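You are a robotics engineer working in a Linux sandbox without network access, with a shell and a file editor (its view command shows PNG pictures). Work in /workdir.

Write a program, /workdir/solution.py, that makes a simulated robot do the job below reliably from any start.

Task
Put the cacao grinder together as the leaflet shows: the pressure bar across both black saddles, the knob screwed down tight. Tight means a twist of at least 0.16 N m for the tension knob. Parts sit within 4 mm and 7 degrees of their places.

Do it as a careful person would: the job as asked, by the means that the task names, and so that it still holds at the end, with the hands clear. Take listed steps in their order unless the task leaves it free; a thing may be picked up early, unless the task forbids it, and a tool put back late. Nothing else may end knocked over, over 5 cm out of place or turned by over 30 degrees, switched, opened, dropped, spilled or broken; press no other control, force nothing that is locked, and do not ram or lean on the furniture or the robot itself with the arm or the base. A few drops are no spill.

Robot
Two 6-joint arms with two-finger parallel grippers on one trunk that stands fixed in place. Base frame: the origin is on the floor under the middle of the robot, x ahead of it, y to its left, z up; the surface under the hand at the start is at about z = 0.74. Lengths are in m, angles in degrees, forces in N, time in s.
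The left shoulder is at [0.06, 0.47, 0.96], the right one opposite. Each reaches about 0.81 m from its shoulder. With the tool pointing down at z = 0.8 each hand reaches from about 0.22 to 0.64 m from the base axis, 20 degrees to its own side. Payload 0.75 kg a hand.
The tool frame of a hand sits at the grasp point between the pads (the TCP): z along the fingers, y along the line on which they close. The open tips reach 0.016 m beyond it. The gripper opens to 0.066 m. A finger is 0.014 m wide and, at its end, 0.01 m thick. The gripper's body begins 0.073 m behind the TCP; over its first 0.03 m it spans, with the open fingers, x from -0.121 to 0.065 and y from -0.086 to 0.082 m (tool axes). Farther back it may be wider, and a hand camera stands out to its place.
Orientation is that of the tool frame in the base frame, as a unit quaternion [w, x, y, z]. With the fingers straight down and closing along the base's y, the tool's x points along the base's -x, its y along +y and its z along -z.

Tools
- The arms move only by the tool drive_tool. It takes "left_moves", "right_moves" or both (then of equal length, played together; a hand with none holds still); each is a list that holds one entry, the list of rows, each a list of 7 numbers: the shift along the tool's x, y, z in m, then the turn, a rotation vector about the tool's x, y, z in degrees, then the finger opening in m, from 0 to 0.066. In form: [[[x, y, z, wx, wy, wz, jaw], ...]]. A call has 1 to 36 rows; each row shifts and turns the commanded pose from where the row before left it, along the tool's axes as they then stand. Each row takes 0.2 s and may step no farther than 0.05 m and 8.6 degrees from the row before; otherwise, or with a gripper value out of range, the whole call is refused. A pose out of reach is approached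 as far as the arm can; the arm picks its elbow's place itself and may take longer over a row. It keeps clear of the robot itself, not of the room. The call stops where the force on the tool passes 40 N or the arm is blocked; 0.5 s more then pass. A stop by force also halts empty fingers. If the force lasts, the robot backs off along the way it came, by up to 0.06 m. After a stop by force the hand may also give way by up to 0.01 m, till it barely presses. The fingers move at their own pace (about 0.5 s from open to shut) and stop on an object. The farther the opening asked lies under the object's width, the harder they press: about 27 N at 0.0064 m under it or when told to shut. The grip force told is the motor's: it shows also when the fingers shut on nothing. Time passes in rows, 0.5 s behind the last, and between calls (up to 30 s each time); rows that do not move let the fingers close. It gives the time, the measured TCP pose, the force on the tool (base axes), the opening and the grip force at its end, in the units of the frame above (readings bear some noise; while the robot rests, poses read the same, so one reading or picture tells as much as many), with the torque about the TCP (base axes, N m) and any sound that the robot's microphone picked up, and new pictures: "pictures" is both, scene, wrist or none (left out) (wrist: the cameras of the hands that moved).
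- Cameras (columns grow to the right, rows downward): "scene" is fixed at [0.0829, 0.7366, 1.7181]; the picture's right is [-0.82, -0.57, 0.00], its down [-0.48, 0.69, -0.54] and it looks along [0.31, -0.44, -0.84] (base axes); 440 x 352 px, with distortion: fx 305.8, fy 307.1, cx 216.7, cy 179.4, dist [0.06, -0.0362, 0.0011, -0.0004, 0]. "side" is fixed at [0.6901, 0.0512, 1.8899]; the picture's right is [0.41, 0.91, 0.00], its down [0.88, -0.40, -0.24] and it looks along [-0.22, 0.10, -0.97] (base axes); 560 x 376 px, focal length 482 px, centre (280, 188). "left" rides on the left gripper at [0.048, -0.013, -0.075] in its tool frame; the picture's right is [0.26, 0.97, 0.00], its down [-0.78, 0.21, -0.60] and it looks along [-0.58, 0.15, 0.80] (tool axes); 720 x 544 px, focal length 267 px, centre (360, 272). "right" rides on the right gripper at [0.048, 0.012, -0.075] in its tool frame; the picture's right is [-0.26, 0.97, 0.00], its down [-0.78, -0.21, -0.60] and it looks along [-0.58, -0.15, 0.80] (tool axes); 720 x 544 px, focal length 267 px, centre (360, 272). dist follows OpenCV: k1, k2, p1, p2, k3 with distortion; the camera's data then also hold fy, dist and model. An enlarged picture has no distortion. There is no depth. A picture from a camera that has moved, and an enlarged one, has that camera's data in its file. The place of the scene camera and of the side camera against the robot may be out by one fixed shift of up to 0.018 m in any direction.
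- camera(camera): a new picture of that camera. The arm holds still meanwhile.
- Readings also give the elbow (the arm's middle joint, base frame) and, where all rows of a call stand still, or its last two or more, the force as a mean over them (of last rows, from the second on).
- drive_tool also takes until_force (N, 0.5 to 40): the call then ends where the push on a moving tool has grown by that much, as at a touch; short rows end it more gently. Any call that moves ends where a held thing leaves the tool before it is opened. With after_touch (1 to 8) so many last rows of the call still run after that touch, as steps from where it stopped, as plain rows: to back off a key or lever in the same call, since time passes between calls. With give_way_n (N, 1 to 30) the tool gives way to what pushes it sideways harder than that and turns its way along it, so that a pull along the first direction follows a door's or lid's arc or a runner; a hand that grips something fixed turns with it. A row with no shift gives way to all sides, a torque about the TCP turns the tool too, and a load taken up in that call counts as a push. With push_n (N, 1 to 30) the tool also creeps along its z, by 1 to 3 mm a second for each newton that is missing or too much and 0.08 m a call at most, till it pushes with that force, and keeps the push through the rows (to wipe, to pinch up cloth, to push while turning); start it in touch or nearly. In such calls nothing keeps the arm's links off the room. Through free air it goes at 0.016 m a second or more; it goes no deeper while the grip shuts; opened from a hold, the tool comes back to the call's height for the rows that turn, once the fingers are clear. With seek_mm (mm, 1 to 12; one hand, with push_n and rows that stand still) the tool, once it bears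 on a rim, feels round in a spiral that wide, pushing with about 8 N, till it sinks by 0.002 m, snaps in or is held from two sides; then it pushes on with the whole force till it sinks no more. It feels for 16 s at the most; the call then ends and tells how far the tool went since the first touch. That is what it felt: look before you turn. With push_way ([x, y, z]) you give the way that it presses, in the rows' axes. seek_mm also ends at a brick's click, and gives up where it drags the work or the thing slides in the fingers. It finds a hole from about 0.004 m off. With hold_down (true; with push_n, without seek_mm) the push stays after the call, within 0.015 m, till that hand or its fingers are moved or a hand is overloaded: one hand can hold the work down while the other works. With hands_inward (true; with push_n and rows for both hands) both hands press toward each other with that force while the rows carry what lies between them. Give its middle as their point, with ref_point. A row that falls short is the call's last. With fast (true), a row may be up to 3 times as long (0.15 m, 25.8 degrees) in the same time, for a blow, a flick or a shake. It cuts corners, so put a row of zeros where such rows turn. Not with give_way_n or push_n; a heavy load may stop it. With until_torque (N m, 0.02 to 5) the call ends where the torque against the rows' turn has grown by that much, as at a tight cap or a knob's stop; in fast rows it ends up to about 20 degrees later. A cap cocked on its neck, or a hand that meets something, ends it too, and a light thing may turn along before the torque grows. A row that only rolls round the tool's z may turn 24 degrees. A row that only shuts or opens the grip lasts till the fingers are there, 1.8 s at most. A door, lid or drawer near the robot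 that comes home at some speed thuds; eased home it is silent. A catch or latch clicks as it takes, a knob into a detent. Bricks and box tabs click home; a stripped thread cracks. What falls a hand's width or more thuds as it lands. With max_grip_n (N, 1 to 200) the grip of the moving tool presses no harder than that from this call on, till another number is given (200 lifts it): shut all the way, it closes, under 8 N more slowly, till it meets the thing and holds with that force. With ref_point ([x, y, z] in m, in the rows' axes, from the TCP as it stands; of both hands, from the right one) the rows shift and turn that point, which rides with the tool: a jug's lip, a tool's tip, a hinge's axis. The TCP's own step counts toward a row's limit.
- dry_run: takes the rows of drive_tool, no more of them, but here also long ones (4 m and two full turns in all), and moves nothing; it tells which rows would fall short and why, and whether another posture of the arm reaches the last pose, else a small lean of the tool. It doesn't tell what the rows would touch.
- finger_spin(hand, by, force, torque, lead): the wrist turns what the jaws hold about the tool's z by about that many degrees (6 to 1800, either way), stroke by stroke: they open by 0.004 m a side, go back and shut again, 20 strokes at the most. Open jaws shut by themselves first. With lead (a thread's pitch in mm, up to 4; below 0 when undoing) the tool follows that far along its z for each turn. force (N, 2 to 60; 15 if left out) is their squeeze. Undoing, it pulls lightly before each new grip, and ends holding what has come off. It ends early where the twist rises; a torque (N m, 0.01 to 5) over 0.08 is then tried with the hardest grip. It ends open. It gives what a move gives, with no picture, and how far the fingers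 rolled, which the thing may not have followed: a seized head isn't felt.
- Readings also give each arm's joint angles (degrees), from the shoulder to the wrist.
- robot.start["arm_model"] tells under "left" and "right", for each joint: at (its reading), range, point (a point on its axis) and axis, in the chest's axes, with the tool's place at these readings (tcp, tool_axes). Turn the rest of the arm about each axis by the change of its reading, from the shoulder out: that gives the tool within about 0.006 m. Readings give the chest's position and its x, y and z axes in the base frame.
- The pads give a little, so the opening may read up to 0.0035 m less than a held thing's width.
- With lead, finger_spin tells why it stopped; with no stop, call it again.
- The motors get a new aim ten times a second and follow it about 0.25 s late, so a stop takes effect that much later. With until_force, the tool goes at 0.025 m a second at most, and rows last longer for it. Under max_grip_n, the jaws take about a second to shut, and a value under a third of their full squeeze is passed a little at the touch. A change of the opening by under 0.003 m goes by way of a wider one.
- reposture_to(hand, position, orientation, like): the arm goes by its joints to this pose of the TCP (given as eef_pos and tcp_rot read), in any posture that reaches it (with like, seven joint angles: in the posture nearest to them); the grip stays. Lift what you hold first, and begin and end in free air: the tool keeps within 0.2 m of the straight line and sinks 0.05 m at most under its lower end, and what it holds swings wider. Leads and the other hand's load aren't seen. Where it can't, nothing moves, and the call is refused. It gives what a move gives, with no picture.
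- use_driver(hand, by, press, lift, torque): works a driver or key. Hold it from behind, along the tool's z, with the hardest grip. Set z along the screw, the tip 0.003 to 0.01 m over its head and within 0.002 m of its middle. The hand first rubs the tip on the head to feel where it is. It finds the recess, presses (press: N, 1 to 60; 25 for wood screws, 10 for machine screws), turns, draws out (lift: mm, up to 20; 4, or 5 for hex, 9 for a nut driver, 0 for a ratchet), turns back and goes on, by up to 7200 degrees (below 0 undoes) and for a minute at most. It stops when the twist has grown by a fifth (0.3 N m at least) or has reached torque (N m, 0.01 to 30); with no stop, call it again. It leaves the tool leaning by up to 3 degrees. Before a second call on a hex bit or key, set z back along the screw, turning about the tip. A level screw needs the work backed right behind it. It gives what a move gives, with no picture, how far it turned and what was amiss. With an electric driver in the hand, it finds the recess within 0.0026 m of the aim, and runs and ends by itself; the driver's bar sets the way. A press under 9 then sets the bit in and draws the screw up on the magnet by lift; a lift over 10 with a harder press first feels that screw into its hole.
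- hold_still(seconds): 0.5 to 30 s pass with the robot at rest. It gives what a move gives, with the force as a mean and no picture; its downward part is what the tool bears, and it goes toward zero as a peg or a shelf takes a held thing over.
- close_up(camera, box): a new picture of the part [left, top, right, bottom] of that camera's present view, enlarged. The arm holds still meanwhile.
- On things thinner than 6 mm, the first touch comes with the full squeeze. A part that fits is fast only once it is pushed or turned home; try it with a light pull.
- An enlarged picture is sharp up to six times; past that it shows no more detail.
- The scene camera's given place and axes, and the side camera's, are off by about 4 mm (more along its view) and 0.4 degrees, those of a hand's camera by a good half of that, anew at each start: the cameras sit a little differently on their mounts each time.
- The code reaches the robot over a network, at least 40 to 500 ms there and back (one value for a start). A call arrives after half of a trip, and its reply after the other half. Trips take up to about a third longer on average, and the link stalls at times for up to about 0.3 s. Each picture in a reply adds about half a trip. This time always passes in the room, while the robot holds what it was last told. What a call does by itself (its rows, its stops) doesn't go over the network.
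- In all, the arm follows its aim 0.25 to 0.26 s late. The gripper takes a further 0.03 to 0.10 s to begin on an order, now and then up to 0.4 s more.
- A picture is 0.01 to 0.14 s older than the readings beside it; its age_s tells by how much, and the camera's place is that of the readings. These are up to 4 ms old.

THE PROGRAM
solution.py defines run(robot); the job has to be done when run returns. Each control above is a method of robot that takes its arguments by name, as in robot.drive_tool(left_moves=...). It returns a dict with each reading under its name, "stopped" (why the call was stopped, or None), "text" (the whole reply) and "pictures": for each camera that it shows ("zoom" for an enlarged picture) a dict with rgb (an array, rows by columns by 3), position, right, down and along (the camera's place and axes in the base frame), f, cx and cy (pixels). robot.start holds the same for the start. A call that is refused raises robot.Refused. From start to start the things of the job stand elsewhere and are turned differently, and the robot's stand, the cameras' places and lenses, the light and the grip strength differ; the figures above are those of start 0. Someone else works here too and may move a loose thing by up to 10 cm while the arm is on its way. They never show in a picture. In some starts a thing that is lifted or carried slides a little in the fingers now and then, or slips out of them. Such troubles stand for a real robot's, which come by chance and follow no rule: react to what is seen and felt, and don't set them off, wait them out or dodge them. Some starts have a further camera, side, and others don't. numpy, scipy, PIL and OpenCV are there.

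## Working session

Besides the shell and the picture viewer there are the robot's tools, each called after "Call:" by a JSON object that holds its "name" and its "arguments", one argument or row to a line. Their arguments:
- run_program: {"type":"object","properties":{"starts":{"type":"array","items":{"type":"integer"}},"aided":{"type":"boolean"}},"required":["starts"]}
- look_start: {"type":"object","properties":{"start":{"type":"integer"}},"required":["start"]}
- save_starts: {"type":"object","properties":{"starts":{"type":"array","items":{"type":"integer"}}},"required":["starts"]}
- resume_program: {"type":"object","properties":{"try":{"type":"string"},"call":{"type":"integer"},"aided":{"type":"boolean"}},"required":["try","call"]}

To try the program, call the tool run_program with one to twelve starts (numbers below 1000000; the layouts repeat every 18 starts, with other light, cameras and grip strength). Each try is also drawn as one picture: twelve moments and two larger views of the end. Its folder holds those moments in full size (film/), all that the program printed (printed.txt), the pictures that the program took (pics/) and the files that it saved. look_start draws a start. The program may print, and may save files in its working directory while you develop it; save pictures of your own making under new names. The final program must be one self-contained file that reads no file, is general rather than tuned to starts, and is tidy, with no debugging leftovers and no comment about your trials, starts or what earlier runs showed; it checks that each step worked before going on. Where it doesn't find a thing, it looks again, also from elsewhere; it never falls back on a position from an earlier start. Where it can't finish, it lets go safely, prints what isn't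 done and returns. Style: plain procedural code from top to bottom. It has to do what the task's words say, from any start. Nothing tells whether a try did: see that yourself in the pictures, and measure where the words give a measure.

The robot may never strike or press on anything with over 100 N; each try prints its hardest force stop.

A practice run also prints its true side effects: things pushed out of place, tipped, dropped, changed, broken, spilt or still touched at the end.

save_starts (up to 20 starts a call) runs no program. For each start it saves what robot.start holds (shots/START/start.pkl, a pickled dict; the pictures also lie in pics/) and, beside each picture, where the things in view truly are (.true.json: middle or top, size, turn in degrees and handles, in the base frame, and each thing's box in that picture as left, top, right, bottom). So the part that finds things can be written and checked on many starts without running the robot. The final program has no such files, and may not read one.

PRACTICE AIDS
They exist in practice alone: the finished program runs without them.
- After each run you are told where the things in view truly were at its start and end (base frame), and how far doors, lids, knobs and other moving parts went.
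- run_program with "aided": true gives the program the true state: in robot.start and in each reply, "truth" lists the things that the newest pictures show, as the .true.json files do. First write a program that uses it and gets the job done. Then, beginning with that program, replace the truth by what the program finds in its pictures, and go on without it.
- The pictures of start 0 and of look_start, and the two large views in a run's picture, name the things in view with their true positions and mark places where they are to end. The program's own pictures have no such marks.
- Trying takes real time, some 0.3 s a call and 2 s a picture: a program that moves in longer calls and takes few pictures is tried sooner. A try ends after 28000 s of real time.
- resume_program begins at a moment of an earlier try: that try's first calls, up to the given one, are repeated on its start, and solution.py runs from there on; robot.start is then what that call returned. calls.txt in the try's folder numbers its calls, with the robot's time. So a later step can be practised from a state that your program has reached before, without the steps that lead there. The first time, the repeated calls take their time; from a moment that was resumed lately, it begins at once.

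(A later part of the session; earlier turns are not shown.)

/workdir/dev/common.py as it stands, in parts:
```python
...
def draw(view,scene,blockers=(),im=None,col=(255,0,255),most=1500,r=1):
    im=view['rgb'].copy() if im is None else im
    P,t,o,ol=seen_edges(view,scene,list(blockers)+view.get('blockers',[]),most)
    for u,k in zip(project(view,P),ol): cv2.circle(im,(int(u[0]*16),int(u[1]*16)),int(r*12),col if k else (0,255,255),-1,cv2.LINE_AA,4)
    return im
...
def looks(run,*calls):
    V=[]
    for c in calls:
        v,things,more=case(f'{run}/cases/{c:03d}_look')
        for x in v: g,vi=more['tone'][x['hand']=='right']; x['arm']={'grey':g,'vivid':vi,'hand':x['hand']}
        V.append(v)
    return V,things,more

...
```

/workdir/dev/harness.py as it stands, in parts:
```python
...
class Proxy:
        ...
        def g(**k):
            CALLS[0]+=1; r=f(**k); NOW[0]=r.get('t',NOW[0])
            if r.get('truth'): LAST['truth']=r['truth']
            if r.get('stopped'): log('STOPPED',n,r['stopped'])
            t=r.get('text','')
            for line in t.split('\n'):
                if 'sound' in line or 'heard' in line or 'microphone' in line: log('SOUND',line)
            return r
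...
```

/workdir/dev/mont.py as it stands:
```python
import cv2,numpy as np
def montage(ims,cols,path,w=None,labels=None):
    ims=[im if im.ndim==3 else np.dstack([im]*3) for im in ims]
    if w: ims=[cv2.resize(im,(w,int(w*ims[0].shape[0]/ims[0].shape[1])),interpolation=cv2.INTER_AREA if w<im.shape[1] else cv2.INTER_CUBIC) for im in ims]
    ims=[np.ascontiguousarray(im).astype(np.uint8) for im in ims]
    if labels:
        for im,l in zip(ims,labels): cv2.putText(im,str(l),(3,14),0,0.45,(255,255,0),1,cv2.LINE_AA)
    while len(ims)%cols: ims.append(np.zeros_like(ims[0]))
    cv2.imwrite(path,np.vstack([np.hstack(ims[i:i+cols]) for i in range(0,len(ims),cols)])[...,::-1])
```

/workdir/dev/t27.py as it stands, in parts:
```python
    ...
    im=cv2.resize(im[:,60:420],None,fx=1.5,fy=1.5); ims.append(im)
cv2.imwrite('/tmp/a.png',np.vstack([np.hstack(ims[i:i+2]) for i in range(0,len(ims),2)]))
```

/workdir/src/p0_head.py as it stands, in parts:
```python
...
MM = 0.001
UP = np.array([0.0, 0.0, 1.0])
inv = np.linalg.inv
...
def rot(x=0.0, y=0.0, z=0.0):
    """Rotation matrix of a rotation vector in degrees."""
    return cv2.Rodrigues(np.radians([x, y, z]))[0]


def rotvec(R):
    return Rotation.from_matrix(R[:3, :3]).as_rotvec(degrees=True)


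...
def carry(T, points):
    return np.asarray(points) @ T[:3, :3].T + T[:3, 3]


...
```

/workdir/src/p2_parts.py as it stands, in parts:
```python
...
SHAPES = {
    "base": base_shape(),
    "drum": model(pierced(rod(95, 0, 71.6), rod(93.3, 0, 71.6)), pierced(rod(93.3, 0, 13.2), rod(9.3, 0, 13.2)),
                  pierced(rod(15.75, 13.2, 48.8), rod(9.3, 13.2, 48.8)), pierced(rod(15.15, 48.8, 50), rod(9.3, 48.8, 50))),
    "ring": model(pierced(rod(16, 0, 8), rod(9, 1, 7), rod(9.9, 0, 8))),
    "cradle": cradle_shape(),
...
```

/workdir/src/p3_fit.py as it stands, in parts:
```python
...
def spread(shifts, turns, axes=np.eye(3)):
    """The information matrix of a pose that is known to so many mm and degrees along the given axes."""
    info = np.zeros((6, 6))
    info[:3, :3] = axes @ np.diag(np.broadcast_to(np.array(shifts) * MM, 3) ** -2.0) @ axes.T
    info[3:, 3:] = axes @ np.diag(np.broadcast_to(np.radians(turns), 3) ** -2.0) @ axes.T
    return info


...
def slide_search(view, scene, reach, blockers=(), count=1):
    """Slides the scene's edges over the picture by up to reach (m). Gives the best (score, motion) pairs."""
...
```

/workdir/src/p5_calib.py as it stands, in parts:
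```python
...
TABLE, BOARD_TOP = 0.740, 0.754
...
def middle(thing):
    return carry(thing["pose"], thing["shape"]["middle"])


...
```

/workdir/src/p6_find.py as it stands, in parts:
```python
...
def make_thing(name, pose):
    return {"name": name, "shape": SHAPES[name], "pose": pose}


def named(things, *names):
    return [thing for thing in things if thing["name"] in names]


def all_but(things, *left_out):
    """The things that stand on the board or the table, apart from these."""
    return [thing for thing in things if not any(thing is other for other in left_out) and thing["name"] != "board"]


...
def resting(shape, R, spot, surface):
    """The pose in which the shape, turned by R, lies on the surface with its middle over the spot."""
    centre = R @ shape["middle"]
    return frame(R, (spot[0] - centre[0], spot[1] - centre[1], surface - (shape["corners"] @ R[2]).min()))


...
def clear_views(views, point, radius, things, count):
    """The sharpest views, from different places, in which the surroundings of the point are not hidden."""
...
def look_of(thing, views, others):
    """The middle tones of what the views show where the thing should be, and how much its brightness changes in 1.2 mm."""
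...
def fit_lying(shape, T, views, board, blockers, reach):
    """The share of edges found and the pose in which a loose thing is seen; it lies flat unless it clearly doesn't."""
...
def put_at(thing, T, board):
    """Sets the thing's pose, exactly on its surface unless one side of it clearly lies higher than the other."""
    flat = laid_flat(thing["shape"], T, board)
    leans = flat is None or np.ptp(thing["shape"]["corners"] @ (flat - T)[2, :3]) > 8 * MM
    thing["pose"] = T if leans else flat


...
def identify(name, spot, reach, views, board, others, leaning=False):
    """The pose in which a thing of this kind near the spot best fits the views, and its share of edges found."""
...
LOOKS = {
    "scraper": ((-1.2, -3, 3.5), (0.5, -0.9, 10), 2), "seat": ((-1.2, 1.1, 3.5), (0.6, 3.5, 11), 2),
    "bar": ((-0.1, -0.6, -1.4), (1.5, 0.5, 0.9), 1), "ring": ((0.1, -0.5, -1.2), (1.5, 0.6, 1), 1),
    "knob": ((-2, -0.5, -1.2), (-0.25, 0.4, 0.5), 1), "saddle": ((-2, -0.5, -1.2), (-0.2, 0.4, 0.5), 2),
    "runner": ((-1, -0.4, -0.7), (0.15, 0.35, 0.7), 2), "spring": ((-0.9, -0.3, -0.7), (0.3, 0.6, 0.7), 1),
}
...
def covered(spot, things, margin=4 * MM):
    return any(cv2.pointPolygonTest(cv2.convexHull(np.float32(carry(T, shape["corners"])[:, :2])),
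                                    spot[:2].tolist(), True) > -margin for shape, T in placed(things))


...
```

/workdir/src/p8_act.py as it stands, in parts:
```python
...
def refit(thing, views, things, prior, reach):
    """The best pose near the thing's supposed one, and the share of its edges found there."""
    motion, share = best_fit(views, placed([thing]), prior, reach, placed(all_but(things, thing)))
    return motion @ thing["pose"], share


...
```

Call:
{"name": "run_program", "arguments": {
  "starts": [205,116,201,203,117],
  "aided": true
}}

```text
start 205: the program ran to its end; ended at 631 s after 347 calls; force stops 0; side effects: none; picture: runs/057_start205/film.png
truly, at the start (base frame, m): grinder base middle [0.634, 0.233, 0.858], turned 3.0 degrees; grinder drum middle [0.603, 0.54, 0.79], turned -116.0 degrees; thrust ring middle [0.692, 0.375, 0.758], turned -135.0 degrees; runner cradle middle [0.607, 0.033, 0.783], turned -89.0 degrees; stone runner middle [0.447, 0.717, 0.765], turned -97.0 degrees; runner saddle middle [0.47, 0.265, 0.773], turned -25.0 degrees; drum scraper middle [0.576, -0.177, 0.757], turned -140.0 degrees; spring seat middle [0.362, 0.377, 0.758], turned 50.0 degrees; stone runner middle [0.434, 0.411, 0.78], turned 82.0 degrees; runner saddle middle [0.387, 0.119, 0.773], turned -7.0 degrees; drum scraper middle [0.453, -0.12, 0.759], turned 77.0 degrees; spring seat middle [0.346, 0.435, 0.758], turned 127.0 degrees; pressure bar middle [0.393, 0.232, 0.759], turned -70.0 degrees; pressure spring middle [0.629, 0.389, 0.764], turned 18.0 degrees; tension knob middle [0.368, -0.037, 0.766], turned 128.0 degrees; green cutting board middle [0.528, 0.247, 0.747], turned -89.0 degrees
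truly, at the end (base frame, m): grinder base middle [0.567, 0.25, 0.858], turned -4.0 degrees; grinder drum middle [0.566, 0.251, 0.864], turned 180.0 degrees; thrust ring middle [0.692, 0.375, 0.758], turned -135.0 degrees; runner cradle middle [0.607, 0.033, 0.783], turned -89.0 degrees; stone runner middle [0.405, 0.04, 0.78], turned 30.0 degrees; runner saddle middle [0.438, 0.644, 0.773], turned 179.0 degrees; drum scraper middle [0.576, -0.177, 0.757], turned -140.0 degrees; spring seat middle [0.362, 0.377, 0.758], turned 50.0 degrees; stone runner middle [0.434, 0.411, 0.78], turned 82.0 degrees; runner saddle middle [0.387, 0.119, 0.773], turned -7.0 degrees; drum scraper middle [0.453, -0.12, 0.759], turned 77.0 degrees; spring seat middle [0.346, 0.435, 0.758], turned 127.0 degrees; pressure bar middle [0.393, 0.232, 0.759], turned -70.0 degrees; pressure spring middle [0.628, 0.385, 0.764], turned 16.0 degrees; tension knob middle [0.368, -0.037, 0.766], turned 128.0 degrees; runner rest middle [0.408, 0.545, 0.759], turned -89.0 degrees
Not done: these parts are not fitted: ring, cradle, runner, runner, saddle, saddle, scraper, scraper, bar, seat, spring, seat, knob

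start 116: the program ran to its end; ended at 768 s after 493 calls; force stops 2, the hardest at 40 N; side effects: none; picture: runs/057_start116/film.png
truly, at the start (base frame, m): grinder base middle [0.515, 0.321, 0.858], turned -92.0 degrees; grinder drum middle [0.57, 0.638, 0.79], turned -96.0 degrees; thrust ring middle [0.583, 0.493, 0.758], turned 163.0 degrees; runner cradle middle [0.543, 0.105, 0.783], turned -92.0 degrees; stone runner middle [0.323, 0.633, 0.78], turned -76.0 degrees; runner saddle middle [0.286, 0.002, 0.773], turned 96.0 degrees; drum scraper middle [0.384, -0.028, 0.759], turned 102.0 degrees; spring seat middle [0.309, 0.379, 0.758], turned 39.0 degrees; stone runner middle [0.415, 0.737, 0.78], turned -97.0 degrees; runner saddle middle [0.467, -0.168, 0.759], turned 167.0 degrees; drum scraper middle [0.62, -0.062, 0.759], turned -163.0 degrees; spring seat middle [0.311, 0.496, 0.758], turned 58.0 degrees; pressure bar middle [0.352, 0.082, 0.759], turned 112.0 degrees; pressure spring middle [0.372, 0.296, 0.764], turned -19.0 degrees; tension knob middle [0.327, 0.203, 0.766], turned -126.0 degrees; scraper holder middle [0.549, -0.04, 0.774], turned -92.0 degrees
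truly, at the end (base frame, m): grinder base middle [0.515, 0.321, 0.858], turned -92.0 degrees; grinder drum middle [0.515, 0.321, 0.864], turned 160.0 degrees; thrust ring middle [0.583, 0.493, 0.758], turned 163.0 degrees; runner cradle middle [0.543, 0.105, 0.783], turned -92.0 degrees; stone runner middle [0.323, 0.633, 0.78], turned -76.0 degrees; runner saddle middle [0.286, 0.002, 0.773], turned 96.0 degrees; drum scraper middle [0.384, -0.028, 0.759], turned 102.0 degrees; spring seat middle [0.309, 0.379, 0.758], turned 39.0 degrees; stone runner middle [0.415, 0.737, 0.78], turned -97.0 degrees; runner saddle middle [0.467, -0.168, 0.759], turned 167.0 degrees; drum scraper middle [0.62, -0.062, 0.759], turned -163.0 degrees; spring seat middle [0.311, 0.496, 0.758], turned 58.0 degrees; pressure bar middle [0.352, 0.082, 0.759], turned 112.0 degrees; pressure spring middle [0.372, 0.296, 0.764], turned -19.0 degrees; tension knob middle [0.327, 0.203, 0.766], turned -126.0 degrees; runner rest middle [0.37, 0.626, 0.759], turned -92.0 degrees
Not done: these parts are not fitted: ring, cradle, runner, runner, saddle, saddle, scraper, scraper, bar, seat, spring, seat, knob

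start 201: the program ran to its end; ended at 515 s after 289 calls; force stops 0; side effects: none; picture: runs/057_start201/film.png
truly, at the start (base frame, m): grinder base middle [0.462, 0.16, 0.858], turned -90.0 degrees; grinder drum middle [0.483, 0.395, 0.79], turned -90.0 degrees; thrust ring middle [0.327, 0.181, 0.758], turned 104.0 degrees; runner cradle middle [0.498, -0.055, 0.783], turned -90.0 degrees; stone runner middle [0.392, 0.552, 0.78], turned -6.0 degrees; runner saddle middle [0.385, -0.216, 0.773], turned 39.0 degrees; drum scraper middle [0.579, -0.222, 0.759], turned -27.0 degrees; spring seat middle [0.61, 0.184, 0.752], turned 122.0 degrees; stone runner middle [0.281, 0.324, 0.78], turned 160.0 degrees; runner saddle middle [0.622, -0.118, 0.759], turned 78.0 degrees; drum scraper middle [0.617, 0.044, 0.779], turned 57.0 degrees; spring seat middle [0.372, -0.148, 0.758], turned -39.0 degrees; pressure bar middle [0.296, 0.076, 0.759], turned 105.0 degrees; pressure spring middle [0.469, 0.516, 0.764], turned 144.0 degrees; tension knob middle [0.359, -0.03, 0.766], turned 63.0 degrees; green cutting board middle [0.423, 0.16, 0.747], turned -90.0 degrees
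truly, at the end (base frame, m): grinder base middle [0.463, 0.16, 0.858], turned -90.0 degrees; grinder drum middle [0.464, 0.16, 0.864], turned -86.0 degrees; thrust ring middle [0.327, 0.181, 0.758], turned 104.0 degrees; runner cradle middle [0.498, -0.055, 0.783], turned -90.0 degrees; stone runner middle [0.392, 0.552, 0.78], turned -6.0 degrees; runner saddle middle [0.385, -0.216, 0.773], turned 39.0 degrees; drum scraper middle [0.579, -0.222, 0.759], turned -27.0 degrees; spring seat middle [0.558, 0.549, 0.758], turned 105.0 degrees; stone runner middle [0.281, 0.324, 0.78], turned 160.0 degrees; runner saddle middle [0.622, -0.118, 0.759], turned 78.0 degrees; drum scraper middle [0.617, 0.044, 0.779], turned 57.0 degrees; spring seat middle [0.372, -0.148, 0.758], turned -39.0 degrees; pressure bar middle [0.296, 0.076, 0.759], turned 105.0 degrees; pressure spring middle [0.469, 0.517, 0.764], turned 144.0 degrees; tension knob middle [0.359, -0.03, 0.766], turned 63.0 degrees; runner rest middle [0.308, 0.46, 0.759], turned -90.0 degrees
Not done: these parts are not fitted: ring, cradle, runner, runner, saddle, saddle, scraper, scraper, bar, seat, spring, seat, knob

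start 203: the program ran to its end; ended at 536 s after 301 calls; force stops 0; side effects: none; picture: runs/057_start203/film.png
truly, at the start (base frame, m): grinder base middle [0.512, 0.21, 0.858], turned -90.0 degrees; grinder drum middle [0.533, 0.445, 0.79], turned -90.0 degrees; thrust ring middle [0.387, 0.341, 0.758], turned 174.0 degrees; runner cradle middle [0.54, -0.024, 0.783], turned 96.0 degrees; stone runner middle [0.386, 0.696, 0.766], turned -28.0 degrees; runner saddle middle [0.299, 0.094, 0.773], turned 99.0 degrees; drum scraper middle [0.588, -0.213, 0.758], turned -53.0 degrees; spring seat middle [0.643, 0.095, 0.758], turned -159.0 degrees; stone runner middle [0.373, 0.419, 0.78], turned -115.0 degrees; runner saddle middle [0.357, -0.005, 0.773], turned -160.0 degrees; drum scraper middle [0.608, -0.264, 0.745], turned 160.0 degrees; spring seat middle [0.382, -0.098, 0.758], turned -37.0 degrees; pressure bar middle [0.411, -0.167, 0.759], turned 171.0 degrees; pressure spring middle [0.299, 0.297, 0.764], turned -17.0 degrees; tension knob middle [0.388, 0.055, 0.766], turned -59.0 degrees; green cutting board middle [0.473, 0.21, 0.747], turned -90.0 degrees
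truly, at the end (base frame, m): grinder base middle [0.43, 0.202, 0.858], turned -83.0 degrees; grinder drum middle [0.431, 0.202, 0.864], turned -49.0 degrees; thrust ring middle [0.387, 0.341, 0.758], turned 174.0 degrees; runner cradle middle [0.54, -0.024, 0.783], turned 96.0 degrees; stone runner middle [0.452, 0.58, 0.78], turned 120.0 degrees; runner saddle middle [0.299, 0.094, 0.773], turned 99.0 degrees; drum scraper middle [0.588, -0.213, 0.758], turned -53.0 degrees; spring seat middle [0.569, 0.595, 0.758], turned -171.0 degrees; stone runner middle [0.373, 0.419, 0.78], turned -115.0 degrees; runner saddle middle [0.357, -0.005, 0.773], turned -160.0 degrees; drum scraper middle [0.608, -0.264, 0.745], turned 160.0 degrees; spring seat middle [0.382, -0.098, 0.758], turned -37.0 degrees; pressure bar middle [0.411, -0.167, 0.759], turned 171.0 degrees; pressure spring middle [0.299, 0.297, 0.764], turned -17.0 degrees; tension knob middle [0.388, 0.055, 0.766], turned -59.0 degrees; runner rest middle [0.357, 0.521, 0.759], turned -90.0 degrees
Not done: these parts are not fitted: ring, cradle, runner, runner, saddle, saddle, scraper, scraper, bar, seat, spring, seat, knob

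start 117: the program ran to its end; ended at 381 s after 230 calls; force stops 0; side effects: none; picture: runs/057_start117/film.png
truly, at the start (base frame, m): grinder base middle [0.519, 0.179, 0.858], turned -90.0 degrees; grinder drum middle [0.57, 0.393, 0.79], turned 91.0 degrees; thrust ring middle [0.334, 0.276, 0.758], turned 126.0 degrees; runner cradle middle [0.554, -0.036, 0.783], turned -90.0 degrees; stone runner middle [0.348, 0.577, 0.78], turned -62.0 degrees; runner saddle middle [0.543, -0.273, 0.759], turned -178.0 degrees; drum scraper middle [0.418, -0.103, 0.759], turned 30.0 degrees; spring seat middle [0.35, 0.343, 0.758], turned 78.0 degrees; stone runner middle [0.317, 0.414, 0.78], turned 106.0 degrees; runner saddle middle [0.472, -0.156, 0.773], turned -90.0 degrees; drum scraper middle [0.624, -0.257, 0.754], turned 134.0 degrees; spring seat middle [0.307, 0.03, 0.758], turned 141.0 degrees; pressure bar middle [0.353, -0.08, 0.759], turned -108.0 degrees; pressure spring middle [0.421, 0.461, 0.764], turned -123.0 degrees; tension knob middle [0.43, -0.011, 0.766], turned -165.0 degrees; green cutting board middle [0.479, 0.179, 0.747], turned -90.0 degrees
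truly, at the end (base frame, m): grinder base middle [0.519, 0.179, 0.858], turned -90.0 degrees; grinder drum middle [0.52, 0.178, 0.864], turned 37.0 degrees; thrust ring middle [0.334, 0.276, 0.758], turned 126.0 degrees; runner cradle middle [0.554, -0.036, 0.783], turned -90.0 degrees; stone runner middle [0.348, 0.577, 0.78], turned -62.0 degrees; runner saddle middle [0.543, -0.273, 0.759], turned -178.0 degrees; drum scraper middle [0.418, -0.103, 0.759], turned 30.0 degrees; spring seat middle [0.35, 0.343, 0.758], turned 78.0 degrees; stone runner middle [0.317, 0.414, 0.78], turned 106.0 degrees; runner saddle middle [0.472, -0.156, 0.773], turned -90.0 degrees; drum scraper middle [0.624, -0.257, 0.754], turned 134.0 degrees; spring seat middle [0.307, 0.03, 0.758], turned 141.0 degrees; pressure bar middle [0.353, -0.08, 0.759], turned -108.0 degrees; pressure spring middle [0.421, 0.461, 0.764], turned -123.0 degrees; tension knob middle [0.43, -0.011, 0.766], turned -165.0 degrees; runner rest middle [0.365, 0.479, 0.759], turned -90.0 degrees
Interrupted: min() iterable argument is empty
Not done: these parts are not fitted: ring, cradle, runner, runner, saddle, saddle, scraper, scraper, bar, seat, spring, seat, knob
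```

```bash
cd /workdir; for d in runs/057*; do echo == $d; grep -E "PROP|BIG AGAIN|TROUBLE|DONE|PLAN drum|lying drum|STOPPED|EXCEP|Error|GAVE|hold change" $d/log.txt | cut -c1-150 | tail -22; done
```

```text
== runs/057_start116
[413 610] PLAN drum left 4.4 final tilt 45 45 w 32 from [572. 639. 790.] to [518. 322. 868.] cpu 306
[419 645]   lying drum [ 0.3 -0.   0. ] [ 0.  -0.  -2.1] vs flat [ 0.  0. -0.] [-0. -0.  0.] 0.61
[430 660] PROP on ring [571. 575.   0.] True
[447 687] PROPPED 0.73 (array([-2. , -1.5,  0. ]), array([575., 583., 794.])) 0.6
[447 687] BIG AGAIN drum True [   2.8    2.5 -112. ] [-1.3 -0.2 -1.1]
[447 687] TROUBLE drum slipped  [573, 581, 794, 3, -86.0]
[447 687] PLAN drum left 3.7 final tilt -32 -30 w 32 from [575. 583. 794.] to [518. 322. 868.] cpu 317
[451 700]   lying drum [ 0.7 -1.3 -0.6] [-0.7  2.2 -1.8] vs flat [0. 0. 0.] [ 0. -0. -0.] 0.69
[460 721]   hold change (tool axes) [ 1.6 -0.  -1.3] [ 0.2 -0.  -0.1] True
[461 723] STOPPED drive_tool stopped in row 5 (left hand): the force on the tool passed its limit at 40 N (the readings are from after the stop); the 
[463 726] STOPPED drive_tool stopped in row 5 (left hand): the force on the tool passed its limit at 40 N (the readings are from after the stop); the 
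[491 762] DONE drum  seated [515, 321, 864, 0, 160.0]
== runs/057_start117
[165 220] PLAN drum left 3.4 final tilt -30 -30 w 32 from [567. 393. 790.] to [517. 179. 868.] cpu 103
[171 252]   lying drum [ 1.  -0.5 -0. ] [-0.  -0.   1.1] vs flat [ 0.2  0.1 -0. ] [0. 0. 0.] 0.67
[177 262] EXCEPTION Traceback (most recent call last):
    r=real(p,arms,things); log('DONE' if r is None else 'TROUBLE',x['name'],r or '','seated' if x.get('seated') else '',true_near(x) or ''); return r
ValueError: min() iterable argument is empty
[182 273]   hold change (tool axes) [ 0.4 -0.3 -0.7] [-0.2  0.6  0.1] True
[189 283] PLAN drum left 3.4 final tilt -30 -30 w 32 from [568. 393. 790.] to [517. 179. 868.] cpu 122
[193 305]   lying drum [ 3.9 -2.9  0. ] [ 0.   0.  -1.3] vs flat [ 0. -0.  0.] [0. 0. 0.] 0.73
[193 305] TROUBLE drum lies otherwise  [575, 389, 790, 0, 101.0]
[193 305] PLAN drum left 3.5 final tilt -30 -30 w 32 from [572. 390. 790.] to [517. 179. 868.] cpu 132
[197 318]   lying drum [ 0.5 -0.2  0. ] [-0.   0.   0.2] vs flat [ 0.1 -0.  -0. ] [ 0. -0. -0.] 0.72
[208 339]   hold change (tool axes) [-0.1 -0.4 -0.5] [-0.   0.7  0. ] True
[222 367] STOPPED drive_tool stopped in row 2 (left hand): it sank and bears again, or is held from two sides; the commanded pose is now the measured 
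[228 376] DONE drum  seated [520, 178, 864, 0, 37.0]
== runs/057_start201
[206 343]   hold change (tool axes) [ 1.4 -0.4 -0.1] [0.5 3.1 0.8] True
[218 359] DONE seat   [558, 549, 758, 0, 105.0]
[218 359] PLAN drum left 2.2 final tilt -30 -30 w 32 from [491. 387. 790.] to [469. 152. 868.] cpu 105
[222 384]   lying drum [-0.1  0.4 -0. ] [-0.   0.   0.1] vs flat [ 0.  0. -0.] [-0.  0. -0.] 0.76
[226 392] PROP on spring [479. 426.   0.] True
[243 422] PROPPED 0.78 (array([5.2, 1.4, 0. ]), array([483., 424., 800.])) 0.7
[243 422] BIG AGAIN drum True [   1.2    0.8 -114.8] [5.6 1.4 3.3]
[243 422] TROUBLE drum slipped  [473, 430, 801, 7, -90.0]
[243 422] PLAN drum left 2.1 final tilt -25 -30 w 32 from [483. 424. 800.] to [469. 152. 868.] cpu 119
[247 440]   lying drum [-0.3 -0.6  1. ] [ 1.6 -0.1  0.2] vs flat [ 0. -0.  0.] [0. 0. 0.] 0.75
[258 464]   hold change (tool axes) [-0.2 -0.4  0.2] [-0.   1.8 -0. ] True
[287 509] DONE drum  seated [464, 160, 864, 0, -86.0]
== runs/057_start203
[164 259]   hold change (tool axes) [-0.4 -0.2 -0.7] [-0.1 -1.6  0.3] True
[176 272] DONE runner   [452, 580, 780, 112, 120.0]
[204 347] BIG AGAIN base True [ 0.6  0.5 -0.1] [-0.   0.1  6.7]
[219 380]   hold change (tool axes) [-0.7 -0.4 -0.3] [ 0.3 -0.4 -0.3] True
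[227 390] DONE seat   [568, 595, 758, 0, -171.0]
[227 390] PLAN drum left 4.1 final tilt 45 45 w 32 from [543. 450. 790.] to [442. 207. 868.] cpu 168
[231 412]   lying drum [0.7 0.4 0. ] [ 0.  -0.   0.4] vs flat [0. 0. 0.] [-0. -0.  0.] 0.64
[236 420] PROP on seat [579. 517.   0.] True
[253 445] PROPPED 0.8 (array([ 1.6, -0.7,  0. ]), array([579., 515., 794.])) 0.7
[253 445] BIG AGAIN drum True [   0.1   -3.1 -111.5] [-0.1  0.3 -6.4]
[253 445] TROUBLE drum slipped  [568, 509, 794, 3, -90.0]
[253 445] PLAN drum left 5.3 final tilt 45 45 w 32 from [579. 514. 791.] to [442. 207. 868.] cpu 179
[257 461]   lying drum [1.5 0.7 1.2] [ 2.4 -0.1 -1.2] vs flat [-0.  0. -0.] [-0. -0. -0.] 0.58
[270 485]   hold change (tool axes) [ 0.8 -0.3 -1.5] [0.3 1.1 0.4] True
[288 515] STOPPED drive_tool stopped in row 2 (left hand): it sank and bears again, or is held from two sides; the commanded pose is now the measured 
[299 530] DONE drum  seated [431, 202, 864, 0, -49.0]
== runs/057_start205
[188 291]   hold change (tool axes) [-3.1 -0.2  1.9] [ 0.1 -0.2 -0.1] True
[200 304] DONE runner   [405, 40, 780, 142, 30.0]
[219 361]   hold change (tool axes) [ 2.6 -0.2 -0.8] [-0.7  0.7 -0. ] True
[229 372] DONE saddle   [438, 644, 773, 0, 179.0]
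[242 421] STOPPED drive_tool stopped in row 21 (left hand): the held thing left the tool; the commanded pose is now the measured one
[258 441] BIG AGAIN base True [22.2 -1.6  0.1] [ 0.1  0.  -2.6]
[268 478] STOPPED drive_tool stopped in row 25 (left hand): the held thing left the tool; the commanded pose is now the measured one
[284 499] BIG AGAIN base True [24.7 -5.5  0.3] [ 0.  -0.  -3.5]
[284 499] PLAN drum left 4.0 final tilt -30 -30 w 32 from [598. 545. 790.] to [563. 255. 868.] cpu 215
[288 526]   lying drum [-0.7 -0.6 -0.3] [-0.  -0.   2.3] vs flat [ 0.   0.  -0.3] [ 0. -0. -0.] 0.66
[294 535] PROP on spring [611. 474.   0.] True
[311 562] PROPPED 0.71 (array([-7.5, -0.8,  0. ]), array([616., 480., 798.])) 0.6
[311 562] BIG AGAIN drum True [   3.5    0.5 -117.4] [ -7.1  -1.5 -11.6]
[311 562] TROUBLE drum slipped  [620, 476, 801, 7, -116.0]
[311 562] PLAN drum left 3.5 final tilt 50 45 w 32 from [616. 480. 798.] to [563. 255. 868.] cpu 225
[315 575]   lying drum [-1.7  0.6  2.3] [0.7 0.5 1.9] vs flat [ 0.  0. -0.] [-0.  0.  0.] 0.7
[326 597]   hold change (tool axes) [-5.8 -0.2  6.7] [-0.3  0.7 -0.2] True
[345 626] TROUBLE drum slipped seated [566, 251, 864, 0, 180.0]
```

```bash
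cd /workdir; sed -n '/^\[451 /,/^\[491 /p' runs/057_start116/log.txt | cut -c1-175; grep -E "FOUND|SURVEY|INSPECT|BIG |PLAN|CHECKP" runs/057_start116/log.txt | cut -c1-260 | head -40
```

```text
[451 700]   lying drum [ 0.7 -1.3 -0.6] [-0.7  2.2 -1.8] vs flat [0. 0. 0.] [ 0. -0. -0.] 0.69
[452 702]    vert z 828.2 [-0.9 -0.7  0.2] F [2.3, 1.3, 4.3] w 40.9 lag [-0.1 -0.1 -0.2  0.3  0.2 -0.1]
[452 702]   settle [-0.9 -0.7  0.2] -> [-0.9 -0.7  0.2] [ 0.2 -0.1  0.1] 0
[453 704]    vert z 813.7 [-1.1 -2.5 -1.3] F [-0.1, 0.1, 3.7] w 40.9 lag [-0.  -0.4  0.   0.1 -0.5  0.2]
[454 705]   settle [-1.1 -2.5  0.2] -> [-0.6  0.1 -0.2] [ 0.2  0.3 -0. ] 1
[456 708]   jaw 0  [(31.7, 6.0), (31.8, 29.4)]
[456 708]  pick None
[460 721]   refit drum [0.9 1.8 0.3] [0.1 0.2 0. ] 0.82
[460 721]   hold change (tool axes) [ 1.6 -0.  -1.3] [ 0.2 -0.  -0.1] True
[460 721]  over None
[461 723] STOPPED drive_tool stopped in row 5 (left hand): the force on the tool passed its limit at 40 N (the readings are from after the stop); the commanded pose is now the
[462 724]   order moved [-0.7  0.1 -1.9]
[462 724]    vert z 1025.7 [  2.4   2.7 -22.9] F [-10.6, 0.8, -16.4] w 31.8 lag [ 0.  -2.9 -1.3  1.   0.4  0.1]
[463 726] STOPPED drive_tool stopped in row 5 (left hand): the force on the tool passed its limit at 40 N (the readings are from after the stop); the commanded pose is now the
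[464 726]    vert z 1020.7 [  1.6   3.2 -40.3] F [2.1, -0.2, -11.3] w 31.8 lag [ 0.  -2.9 -0.8  1.   0.2 -0.1]
[470 733]   settle [ -0.7   4.2 -40.3] -> [-0.4 -0.9  2. ] [ 0.4  0.1 -8.2] 6
[471 735]    vert z 1013.7 [1.2 0.5 1.1] F [-6.2, 0.6, -9.7] w 31.8 lag [ 0.  -1.5 -0.2  0.8  0.2 -0.4]
[472 736]    vert z 1005.8 [-0.1  0.2 -2.2] F [16.6, -1.4, -5.7] w 31.8 lag [ 0.1 -3.  -0.5  0.8  0.2 -0.2]
[473 738]    vert z 994.6 [-0.   0.1  0.4] F [13.7, -2.0, -6.2] w 31.8 lag [ 0.1 -2.9 -0.3  0.6  0.   0. ]
[474 740]    vert z 986.0 [-0.1 -0.6  2.3] F [13.2, -2.1, -5.7] w 31.8 lag [-0.1 -2.7  0.   0.9 -0.1 -0.4]
[475 742]    vert z 979.3 [-0.2 -0.9  0.6] F [3.1, -1.0, -5.4] w 31.8 lag [-0.  -1.6  0.1  0.7 -0.3 -0.2]
[476 743]    vert z 970.8 [-0.3 -1.2  0.2] F [3.7, -0.3, -6.1] w 31.8 lag [-0.  -1.4 -0.2  0.5  0.  -0.3]
[477 744]    vert z 962.1 [0.  0.8 0.2] F [2.9, 1.1, -5.1] w 31.8 lag [ 0.1 -1.4 -0.1  0.6 -0.1 -0.3]
[478 745]    vert z 953.3 [0.3 0.6 0.5] F [2.1, 1.0, -4.3] w 31.8 lag [ 0.1 -1.5  0.2  0.9 -0.4 -0.3]
[479 746]    vert z 944.8 [-0.   0.5  0.1] F [2.7, 0.0, -4.6] w 31.8 lag [ 0.1 -1.5  0.1  0.9 -0.3 -0.3]
[480 747]    vert z 935.9 [-0.4  0.3 -0.1] F [2.3, -0.7, -5.5] w 31.8 lag [ 0.1 -1.4 -0.1  0.9 -0.2 -0.2]
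[481 749]    vert z 926.8 [-0.6  0.4 -0.6] F [1.3, 0.3, -5.5] w 31.8 lag [ 0.1 -1.3 -0.4  0.9  0.  -0.2]
[482 750]    vert z 917.3 [-0.6  0.5  0.7] F [2.2, 0.7, -4.4] w 31.8 lag [ 0.1 -1.2 -0.3  0.9 -0.2 -0.3]
[483 751]    vert z 909.0 [-0.5  0.3  0.9] F [-1.7, 0.8, -4.0] w 31.8 lag [ 0.  -1.4  0.1  0.9 -0.7 -0.5]
[484 752]    vert z 900.9 [-0.7  0.3  0.1] F [-0.9, 1.2, -4.0] w 31.8 lag [ 0.  -1.2 -0.3  0.9 -0.4 -0.5]
[485 753]    vert z 892.0 [-0.9  0.2 -0.8] F [-3.2, 2.1, -3.4] w 31.8 lag [-0.  -1.2 -0.4  1.  -0.4 -0.5]
[486 754]    vert z 885.7 [-0.6  0.2  0.3] F [-3.7, 1.9, -2.3] w 31.8 lag [-0.  -1.2 -0.2  1.  -0.6 -0.5]
[486 754]   lower [-0.7  0.3  0.3  0.2  0.1 -0. ] F [-3.7, 1.9, -2.3]
[486 754]  home 0.7
[487 756]   jaw 58.5 58.6 0.1
[489 761]   jaw 66.0 66.2 0.1
[491 762]   refit drum [-1.  -0.8 -0.1] [-0.  -0.1  0. ] 0.74
[141 165] SURVEY
[141 165] BIG [('cradle', array([547., 105.]), np.int64(15), 15), ('base', array([518., 322.]), np.int64(18), 18), ('drum', array([572., 639.]), np.int64(7), 7), ('board', array([478., 323.]), np.int64(31), 31)]
[141 165] FOUND ['leaf [807 306] 0.00', 'scra [624 -62] 0.78', 'scra [387 -29] 0.84', 'knob [331 203] 0.83', 'bar [355  82] 0.69', 'seat [311 379] 0.77', 'seat [312 496] 0.78', 'runn [325 634] 0.39', 'sadd [ 471 -168] 0.69', 'ring [585 494] 0.67', 'runn [416 7
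[153 209] INSPECT [325. 634. 754.] ['runner'] -> [('runner', array([326., 634., 780.]), np.float64(0.39))]
[167 234] INSPECT [293. -17. 754.] ['saddle'] -> []
[181 260] INSPECT [287.  91. 740.] ['saddle'] -> []
[194 287] INSPECT [491. 748. 740.] ['saddle'] -> []
[206 307] INSPECT [311. 670. 754.] ['saddle'] -> []
[220 331] INSPECT [ 572. -101.  740.] ['saddle'] -> []
[234 353] INSPECT [ 539. -101.  740.] ['saddle'] -> []
[246 373] INSPECT [ 356. -338.  740.] ['saddle'] -> []
[258 391] INSPECT [ 470. -335.  740.] ['saddle'] -> []
[401 564] SURVEY
[401 564] FOUND [] missing ['saddle']
[413 610] INSPECT [293. -17. 754.] ['saddle'] -> [('saddle', array([290.,   1., 773.]), np.float64(0.78))]
[413 610] CHECKPOINT 413 {'step': -1}
[413 610] CHECKPOINT 413 {'step': 0}
[413 610] PLAN drum left 4.4 final tilt 45 45 w 32 from [572. 639. 790.] to [518. 322. 868.] cpu 306
[447 687] BIG AGAIN drum True [   2.8    2.5 -112. ] [-1.3 -0.2 -1.1]
[447 687] PLAN drum left 3.7 final tilt -32 -30 w 32 from [575. 583. 794.] to [518. 322. 868.] cpu 317
```

```bash
cd /workdir; sed -n 333,420p src/p6_find.py; sed -n '/^def looks/,/^def [a-z]/p;/^def surveyed/,/^$/p' dev/common.py; ls runs/057_start116/cases | head -12
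```

```text
def promising_spots(odd, height, board, things):
    """The middles of the patches that stand out, clearest first, apart from what is known."""
    odd = soften(cv2.morphologyEx(np.float32(odd), cv2.MORPH_OPEN, np.ones((3, 3))), 0.006)
    front = board["pose"][0, 3] - board["shape"]["corners"][:, 1].max()
    peaks = (odd >= cv2.dilate(odd, np.ones((7, 7)))) & (odd > 0.16) & (GRID[..., 0] > front - 0.015)
    spots = np.column_stack([GRID[peaks], height[peaks]])[np.argsort(-odd[peaks])]
    return [spot for spot in spots if not covered(spot, things)]


def covered(spot, things, margin=4 * MM):
    return any(cv2.pointPolygonTest(cv2.convexHull(np.float32(carry(T, shape["corners"])[:, :2])),
                                    spot[:2].tolist(), True) > -margin for shape, T in placed(things))


def kinds_by_colour(spot, views, things):
    """The kinds whose colour shows around the spot."""
    patch = spot + 3 * MM * np.array([[(x, y, 1) for x in range(-3, 4) for y in range(-3, 4)]])
    seen = [tones(view, project(view, patch))[0] for view in clear_views(views, spot + UP * 0.005, 0.01, things, 3)]
    seen = np.vstack(seen) if seen else np.full((1, 3), np.inf)
    return [name for name, (low, high, _) in LOOKS.items()
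            if ((seen + 0.15 > low) & (seen - 0.15 < high)).all(1).mean() > 0.08]


def has_its_colour(thing, views, others, margin=0.0):
    look, (low, high, _) = look_of(thing, views, others), LOOKS[thing["name"]]
    grainy = look[3] > 0.06 - margin
    return (look[:3] + margin > low).all() and (look[:3] - margin < high).all() and (grainy or thing["name"] not in GRAINY)


def try_kind(name, spot, views, board, things, least=0.38, leaning=False):
    """The thing of this kind that lies at the spot, if one fits there in shape and colour; else None."""
    share, T = identify(name, spot, 0.006 + SHAPES[name]["reach"], views, board, things, leaning)
    thing = {**make_thing(name, T), "share": share}
    if share < min(enough(thing), least):
        return None
    put_at(thing, T, board)
    views = clear_views(views, middle(thing), 0.6 * thing["shape"]["reach"], things, 3)
    return thing if has_its_colour(thing, views, things) and covered(spot, [thing], 0.012) else None


def missing(things):
    return [name for name, (_, _, count) in LOOKS.items() if len(named(things, name)) < count]


def find_parts(wide, views, things):
    """Adds the missing parts that the views show to the list: sure finds at once, then the best of the rest."""
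    board = named(things, "board")[0]

    def accept(thing):
        if thing["name"] in missing(things) and not any(overlap(thing, other) for other in all_but(things)):
            things.append(thing)

    for kinds in (set(LOOKS) - {"spring"}, set(LOOKS)):
        odd, height = stand_out(wide, board, all_but(things))
        if not named(things, "leaflet"):
            things += find_leaflet(odd, board)
        doubtful = []
        for spot in promising_spots(odd, height, board, all_but(things))[:40]:
            others, wanted = all_but(things), kinds & set(missing(things))
            if wanted and not covered(spot, others):
                names = [name for name in kinds_by_colour(spot, views, others) if name in wanted]
                found = sorted(filter(None, (try_kind(name, spot, views, board, others) for name in names)), key=doubt)
                if found and doubt(found[0]) < 0.4:
                    accept(found[0])
                doubtful += found
                forget_pictures(views)
        for thing in sorted(doubtful, key=doubt):
            accept(thing)


def doubt(thing):
    """The share of a thing's edges that were not found, allowing for the kinds that show fewer."""
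    return 1 - thing["share"] - GRAINY.get(thing["name"], 0)


def enough(thing):
    """The share of its edges that must be found for a thing to count as seen."""
    return {"runner": 0.25, "spring": 0.3, "bar": 0.34}.get(thing["name"], 0.42)


def overlap(thing, other):
    """Whether the two take up the same room, by a good part of the smaller one."""
    small, big = sorted((thing, other), key=lambda one: one["shape"]["reach"])
    points = carry(inv(big["pose"]) @ small["pose"], (small["shape"]["corners"] + small["shape"]["middle"]) / 2)
    planes = ConvexHull(big["shape"]["corners"]).equations
    return ((points @ planes[:, :3].T + planes[:, 3]).max(1) < 0).mean() > 0.3


def looks(run,*calls):
    V=[]
    for c in calls:
        v,things,more=case(f'{run}/cases/{c:03d}_look')
        for x in v: g,vi=more['tone'][x['hand']=='right']; x['arm']={'grey':g,'vivid':vi,'hand':x['hand']}
        V.append(v)
    return V,things,more

def surveyed(run,k=0):
def surveyed(run,k=0):
    V,E=pickle.load(open(sorted(glob.glob(f'/workdir/runs/{run}*/cases/*_survey.pkl'))[k],'rb'))
    arms={h:{'hand':h,'side':1 if h=='left' else -1,'errors':USUAL_ERRORS.copy(),'eye':E[h],'load':0.0} for h in E}
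    views=[place_view({**v,'rgb':cv2.imdecode(v['jpg'],1),'blurred':{},'arm':arms[v['hand']]}) for v in V]; n=len(V)//3
    wide,sharp=views[:n],views[n:]; arms=list(arms.values())
    cp=sorted(glob.glob(f'/workdir/runs/{run}*/cp/*.pkl'),key=lambda f:int(os.path.basename(f)[:-4]))
    A,things,_,_=pickle.load(open(cp[0],'rb'))
    for a,b in zip(arms,A): a.update(b)
    for t in things: t.setdefault('shape',SHAPES.get(t['name']))
    for v in views: place_view(v)
    return arms,wide,sharp,things

141_survey.pkl
147_look.pkl
153_look.pkl
161_look.pkl
167_look.pkl
175_look.pkl
181_look.pkl
188_look.pkl
194_look.pkl
200_look.pkl
206_look.pkl
214_look.pkl
```

```bash
cd /workdir; cat > /tmp/t.py <<'E'
exec(open('/workdir/dev/common.py').read())
V,things,more=looks('057_start116',161,167)
views=[v[1] for v in V]; board=named(things,'board')[0]; spot=more['point']-0.01*UP
share,T=identify('saddle',spot,0.006+SHAPES['saddle']['reach'],views,board,all_but(things))
th={**make_thing('saddle',T),'share':share}; print(share,middle(th)*1000,rotvec(T))
put_at(th,T,board); cv=clear_views(views,middle(th),0.6*th['shape']['reach'],all_but(things),3)
print(len(cv),look_of(th,cv,all_but(things)),LOOKS['saddle'],covered(spot,[th],0.012))
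print([refit(th,[v],things,spread(2,3),3*MM)[1] for v in views])
ims=[draw(v,[(th['shape'],T)]) for v in views]
cv2.imwrite('/tmp/a.png',np.hstack([cv2.resize(i,(640,484)) for i in ims])[...,::-1])
E
python /tmp/t.py
```

```text
0.3413855726901453 [291.636 -31.139 781.108] [-68.508  70.258  67.899]
2 [-0.488  0.534 -0.259  0.011] ((-2, -0.5, -1.2), (-0.2, 0.4, 0.5), 2) True
[np.float64(0.4245011111677361), np.float64(0.2893553973453537)]
```

View /tmp/a.png

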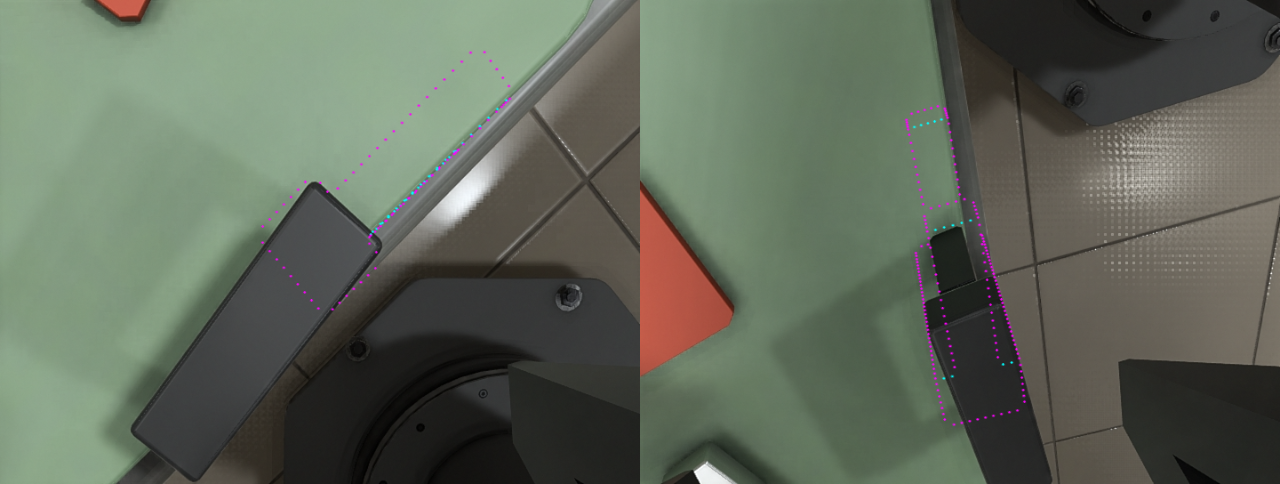

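```bash
cd /workdir; cat > /tmp/t.py <<'E'
exec(open('/workdir/dev/common.py').read())
V,things,more=looks('057_start116',161,167)
views=[v[1] for v in V]; board=named(things,'board')[0]; spot=more['point']-0.01*UP
print(carry(inv(board['pose']),[0.290,0.001,0.754])*1000)
real=best_guess
def best_guess(shape,guesses,w,views,b):
    for s,T in sorted(guesses,key=lambda g:-g[0])[:8]: print(round(s,2),(carry(T,shape['middle'])*1000).round(),rotvec(T).round())
    print('near truth'); 
    for s,T in sorted([g for g in guesses if g[1][2,2]>0.99],key=lambda g:-g[0])[:4]: print(round(s,2),(carry(T,shape['middle'])*1000).round(),rotvec(T).round())
    return real(shape,guesses,w,views,b)
share,T=identify('saddle',spot,0.006+SHAPES['saddle']['reach'],views,board,all_but(things))
T=resting(SHAPES['saddle'],rot(z=96),(0.290,0.001),BOARD_TOP)
print(fit_lying(SHAPES['saddle'],T,views,board,[],5*MM)[0], [slide_search(v,[(SHAPES['saddle'],T)],0.01)[0][0] for v in views])
print([v['f'] for v in clear_views(views, spot + UP * 0.01, 0.6 * SHAPES['saddle']["reach"], all_but(things), 3)],[v['f'] for v in views])
E
python /tmp/t.py
```

```text
[-326.919  177.954    0.   ]
0.54 [292. -33. 781.] [-69.  69.  69.]
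0.54 [292. -34. 767.] [-69.  69.  69.]
0.51 [285. -31. 781.] [-58.  76.  58.]
0.51 [284. -32. 767.] [-58.  76.  58.]
0.51 [287. -32. 781.] [-69.  69.  69.]
0.51 [287. -34. 767.] [-69.  69.  69.]
0.49 [271. -48. 767.] [-101.   42.  101.]
0.47 [266. -19. 767.] [-119.   16.  119.]
near truth
0.45 [277. -49. 773.] [ 0.  0. 90.]
0.45 [276. -52. 759.] [ 0.  0. 90.]
0.44 [291.   3. 773.] [ 0.  0. 90.]
0.44 [292.   5. 759.] [ 0.  0. 90.]
0.6743056518913231 [np.float32(0.6930873), np.float32(0.794937)]
[901.8, 737.0] [901.8, 737.0]
```

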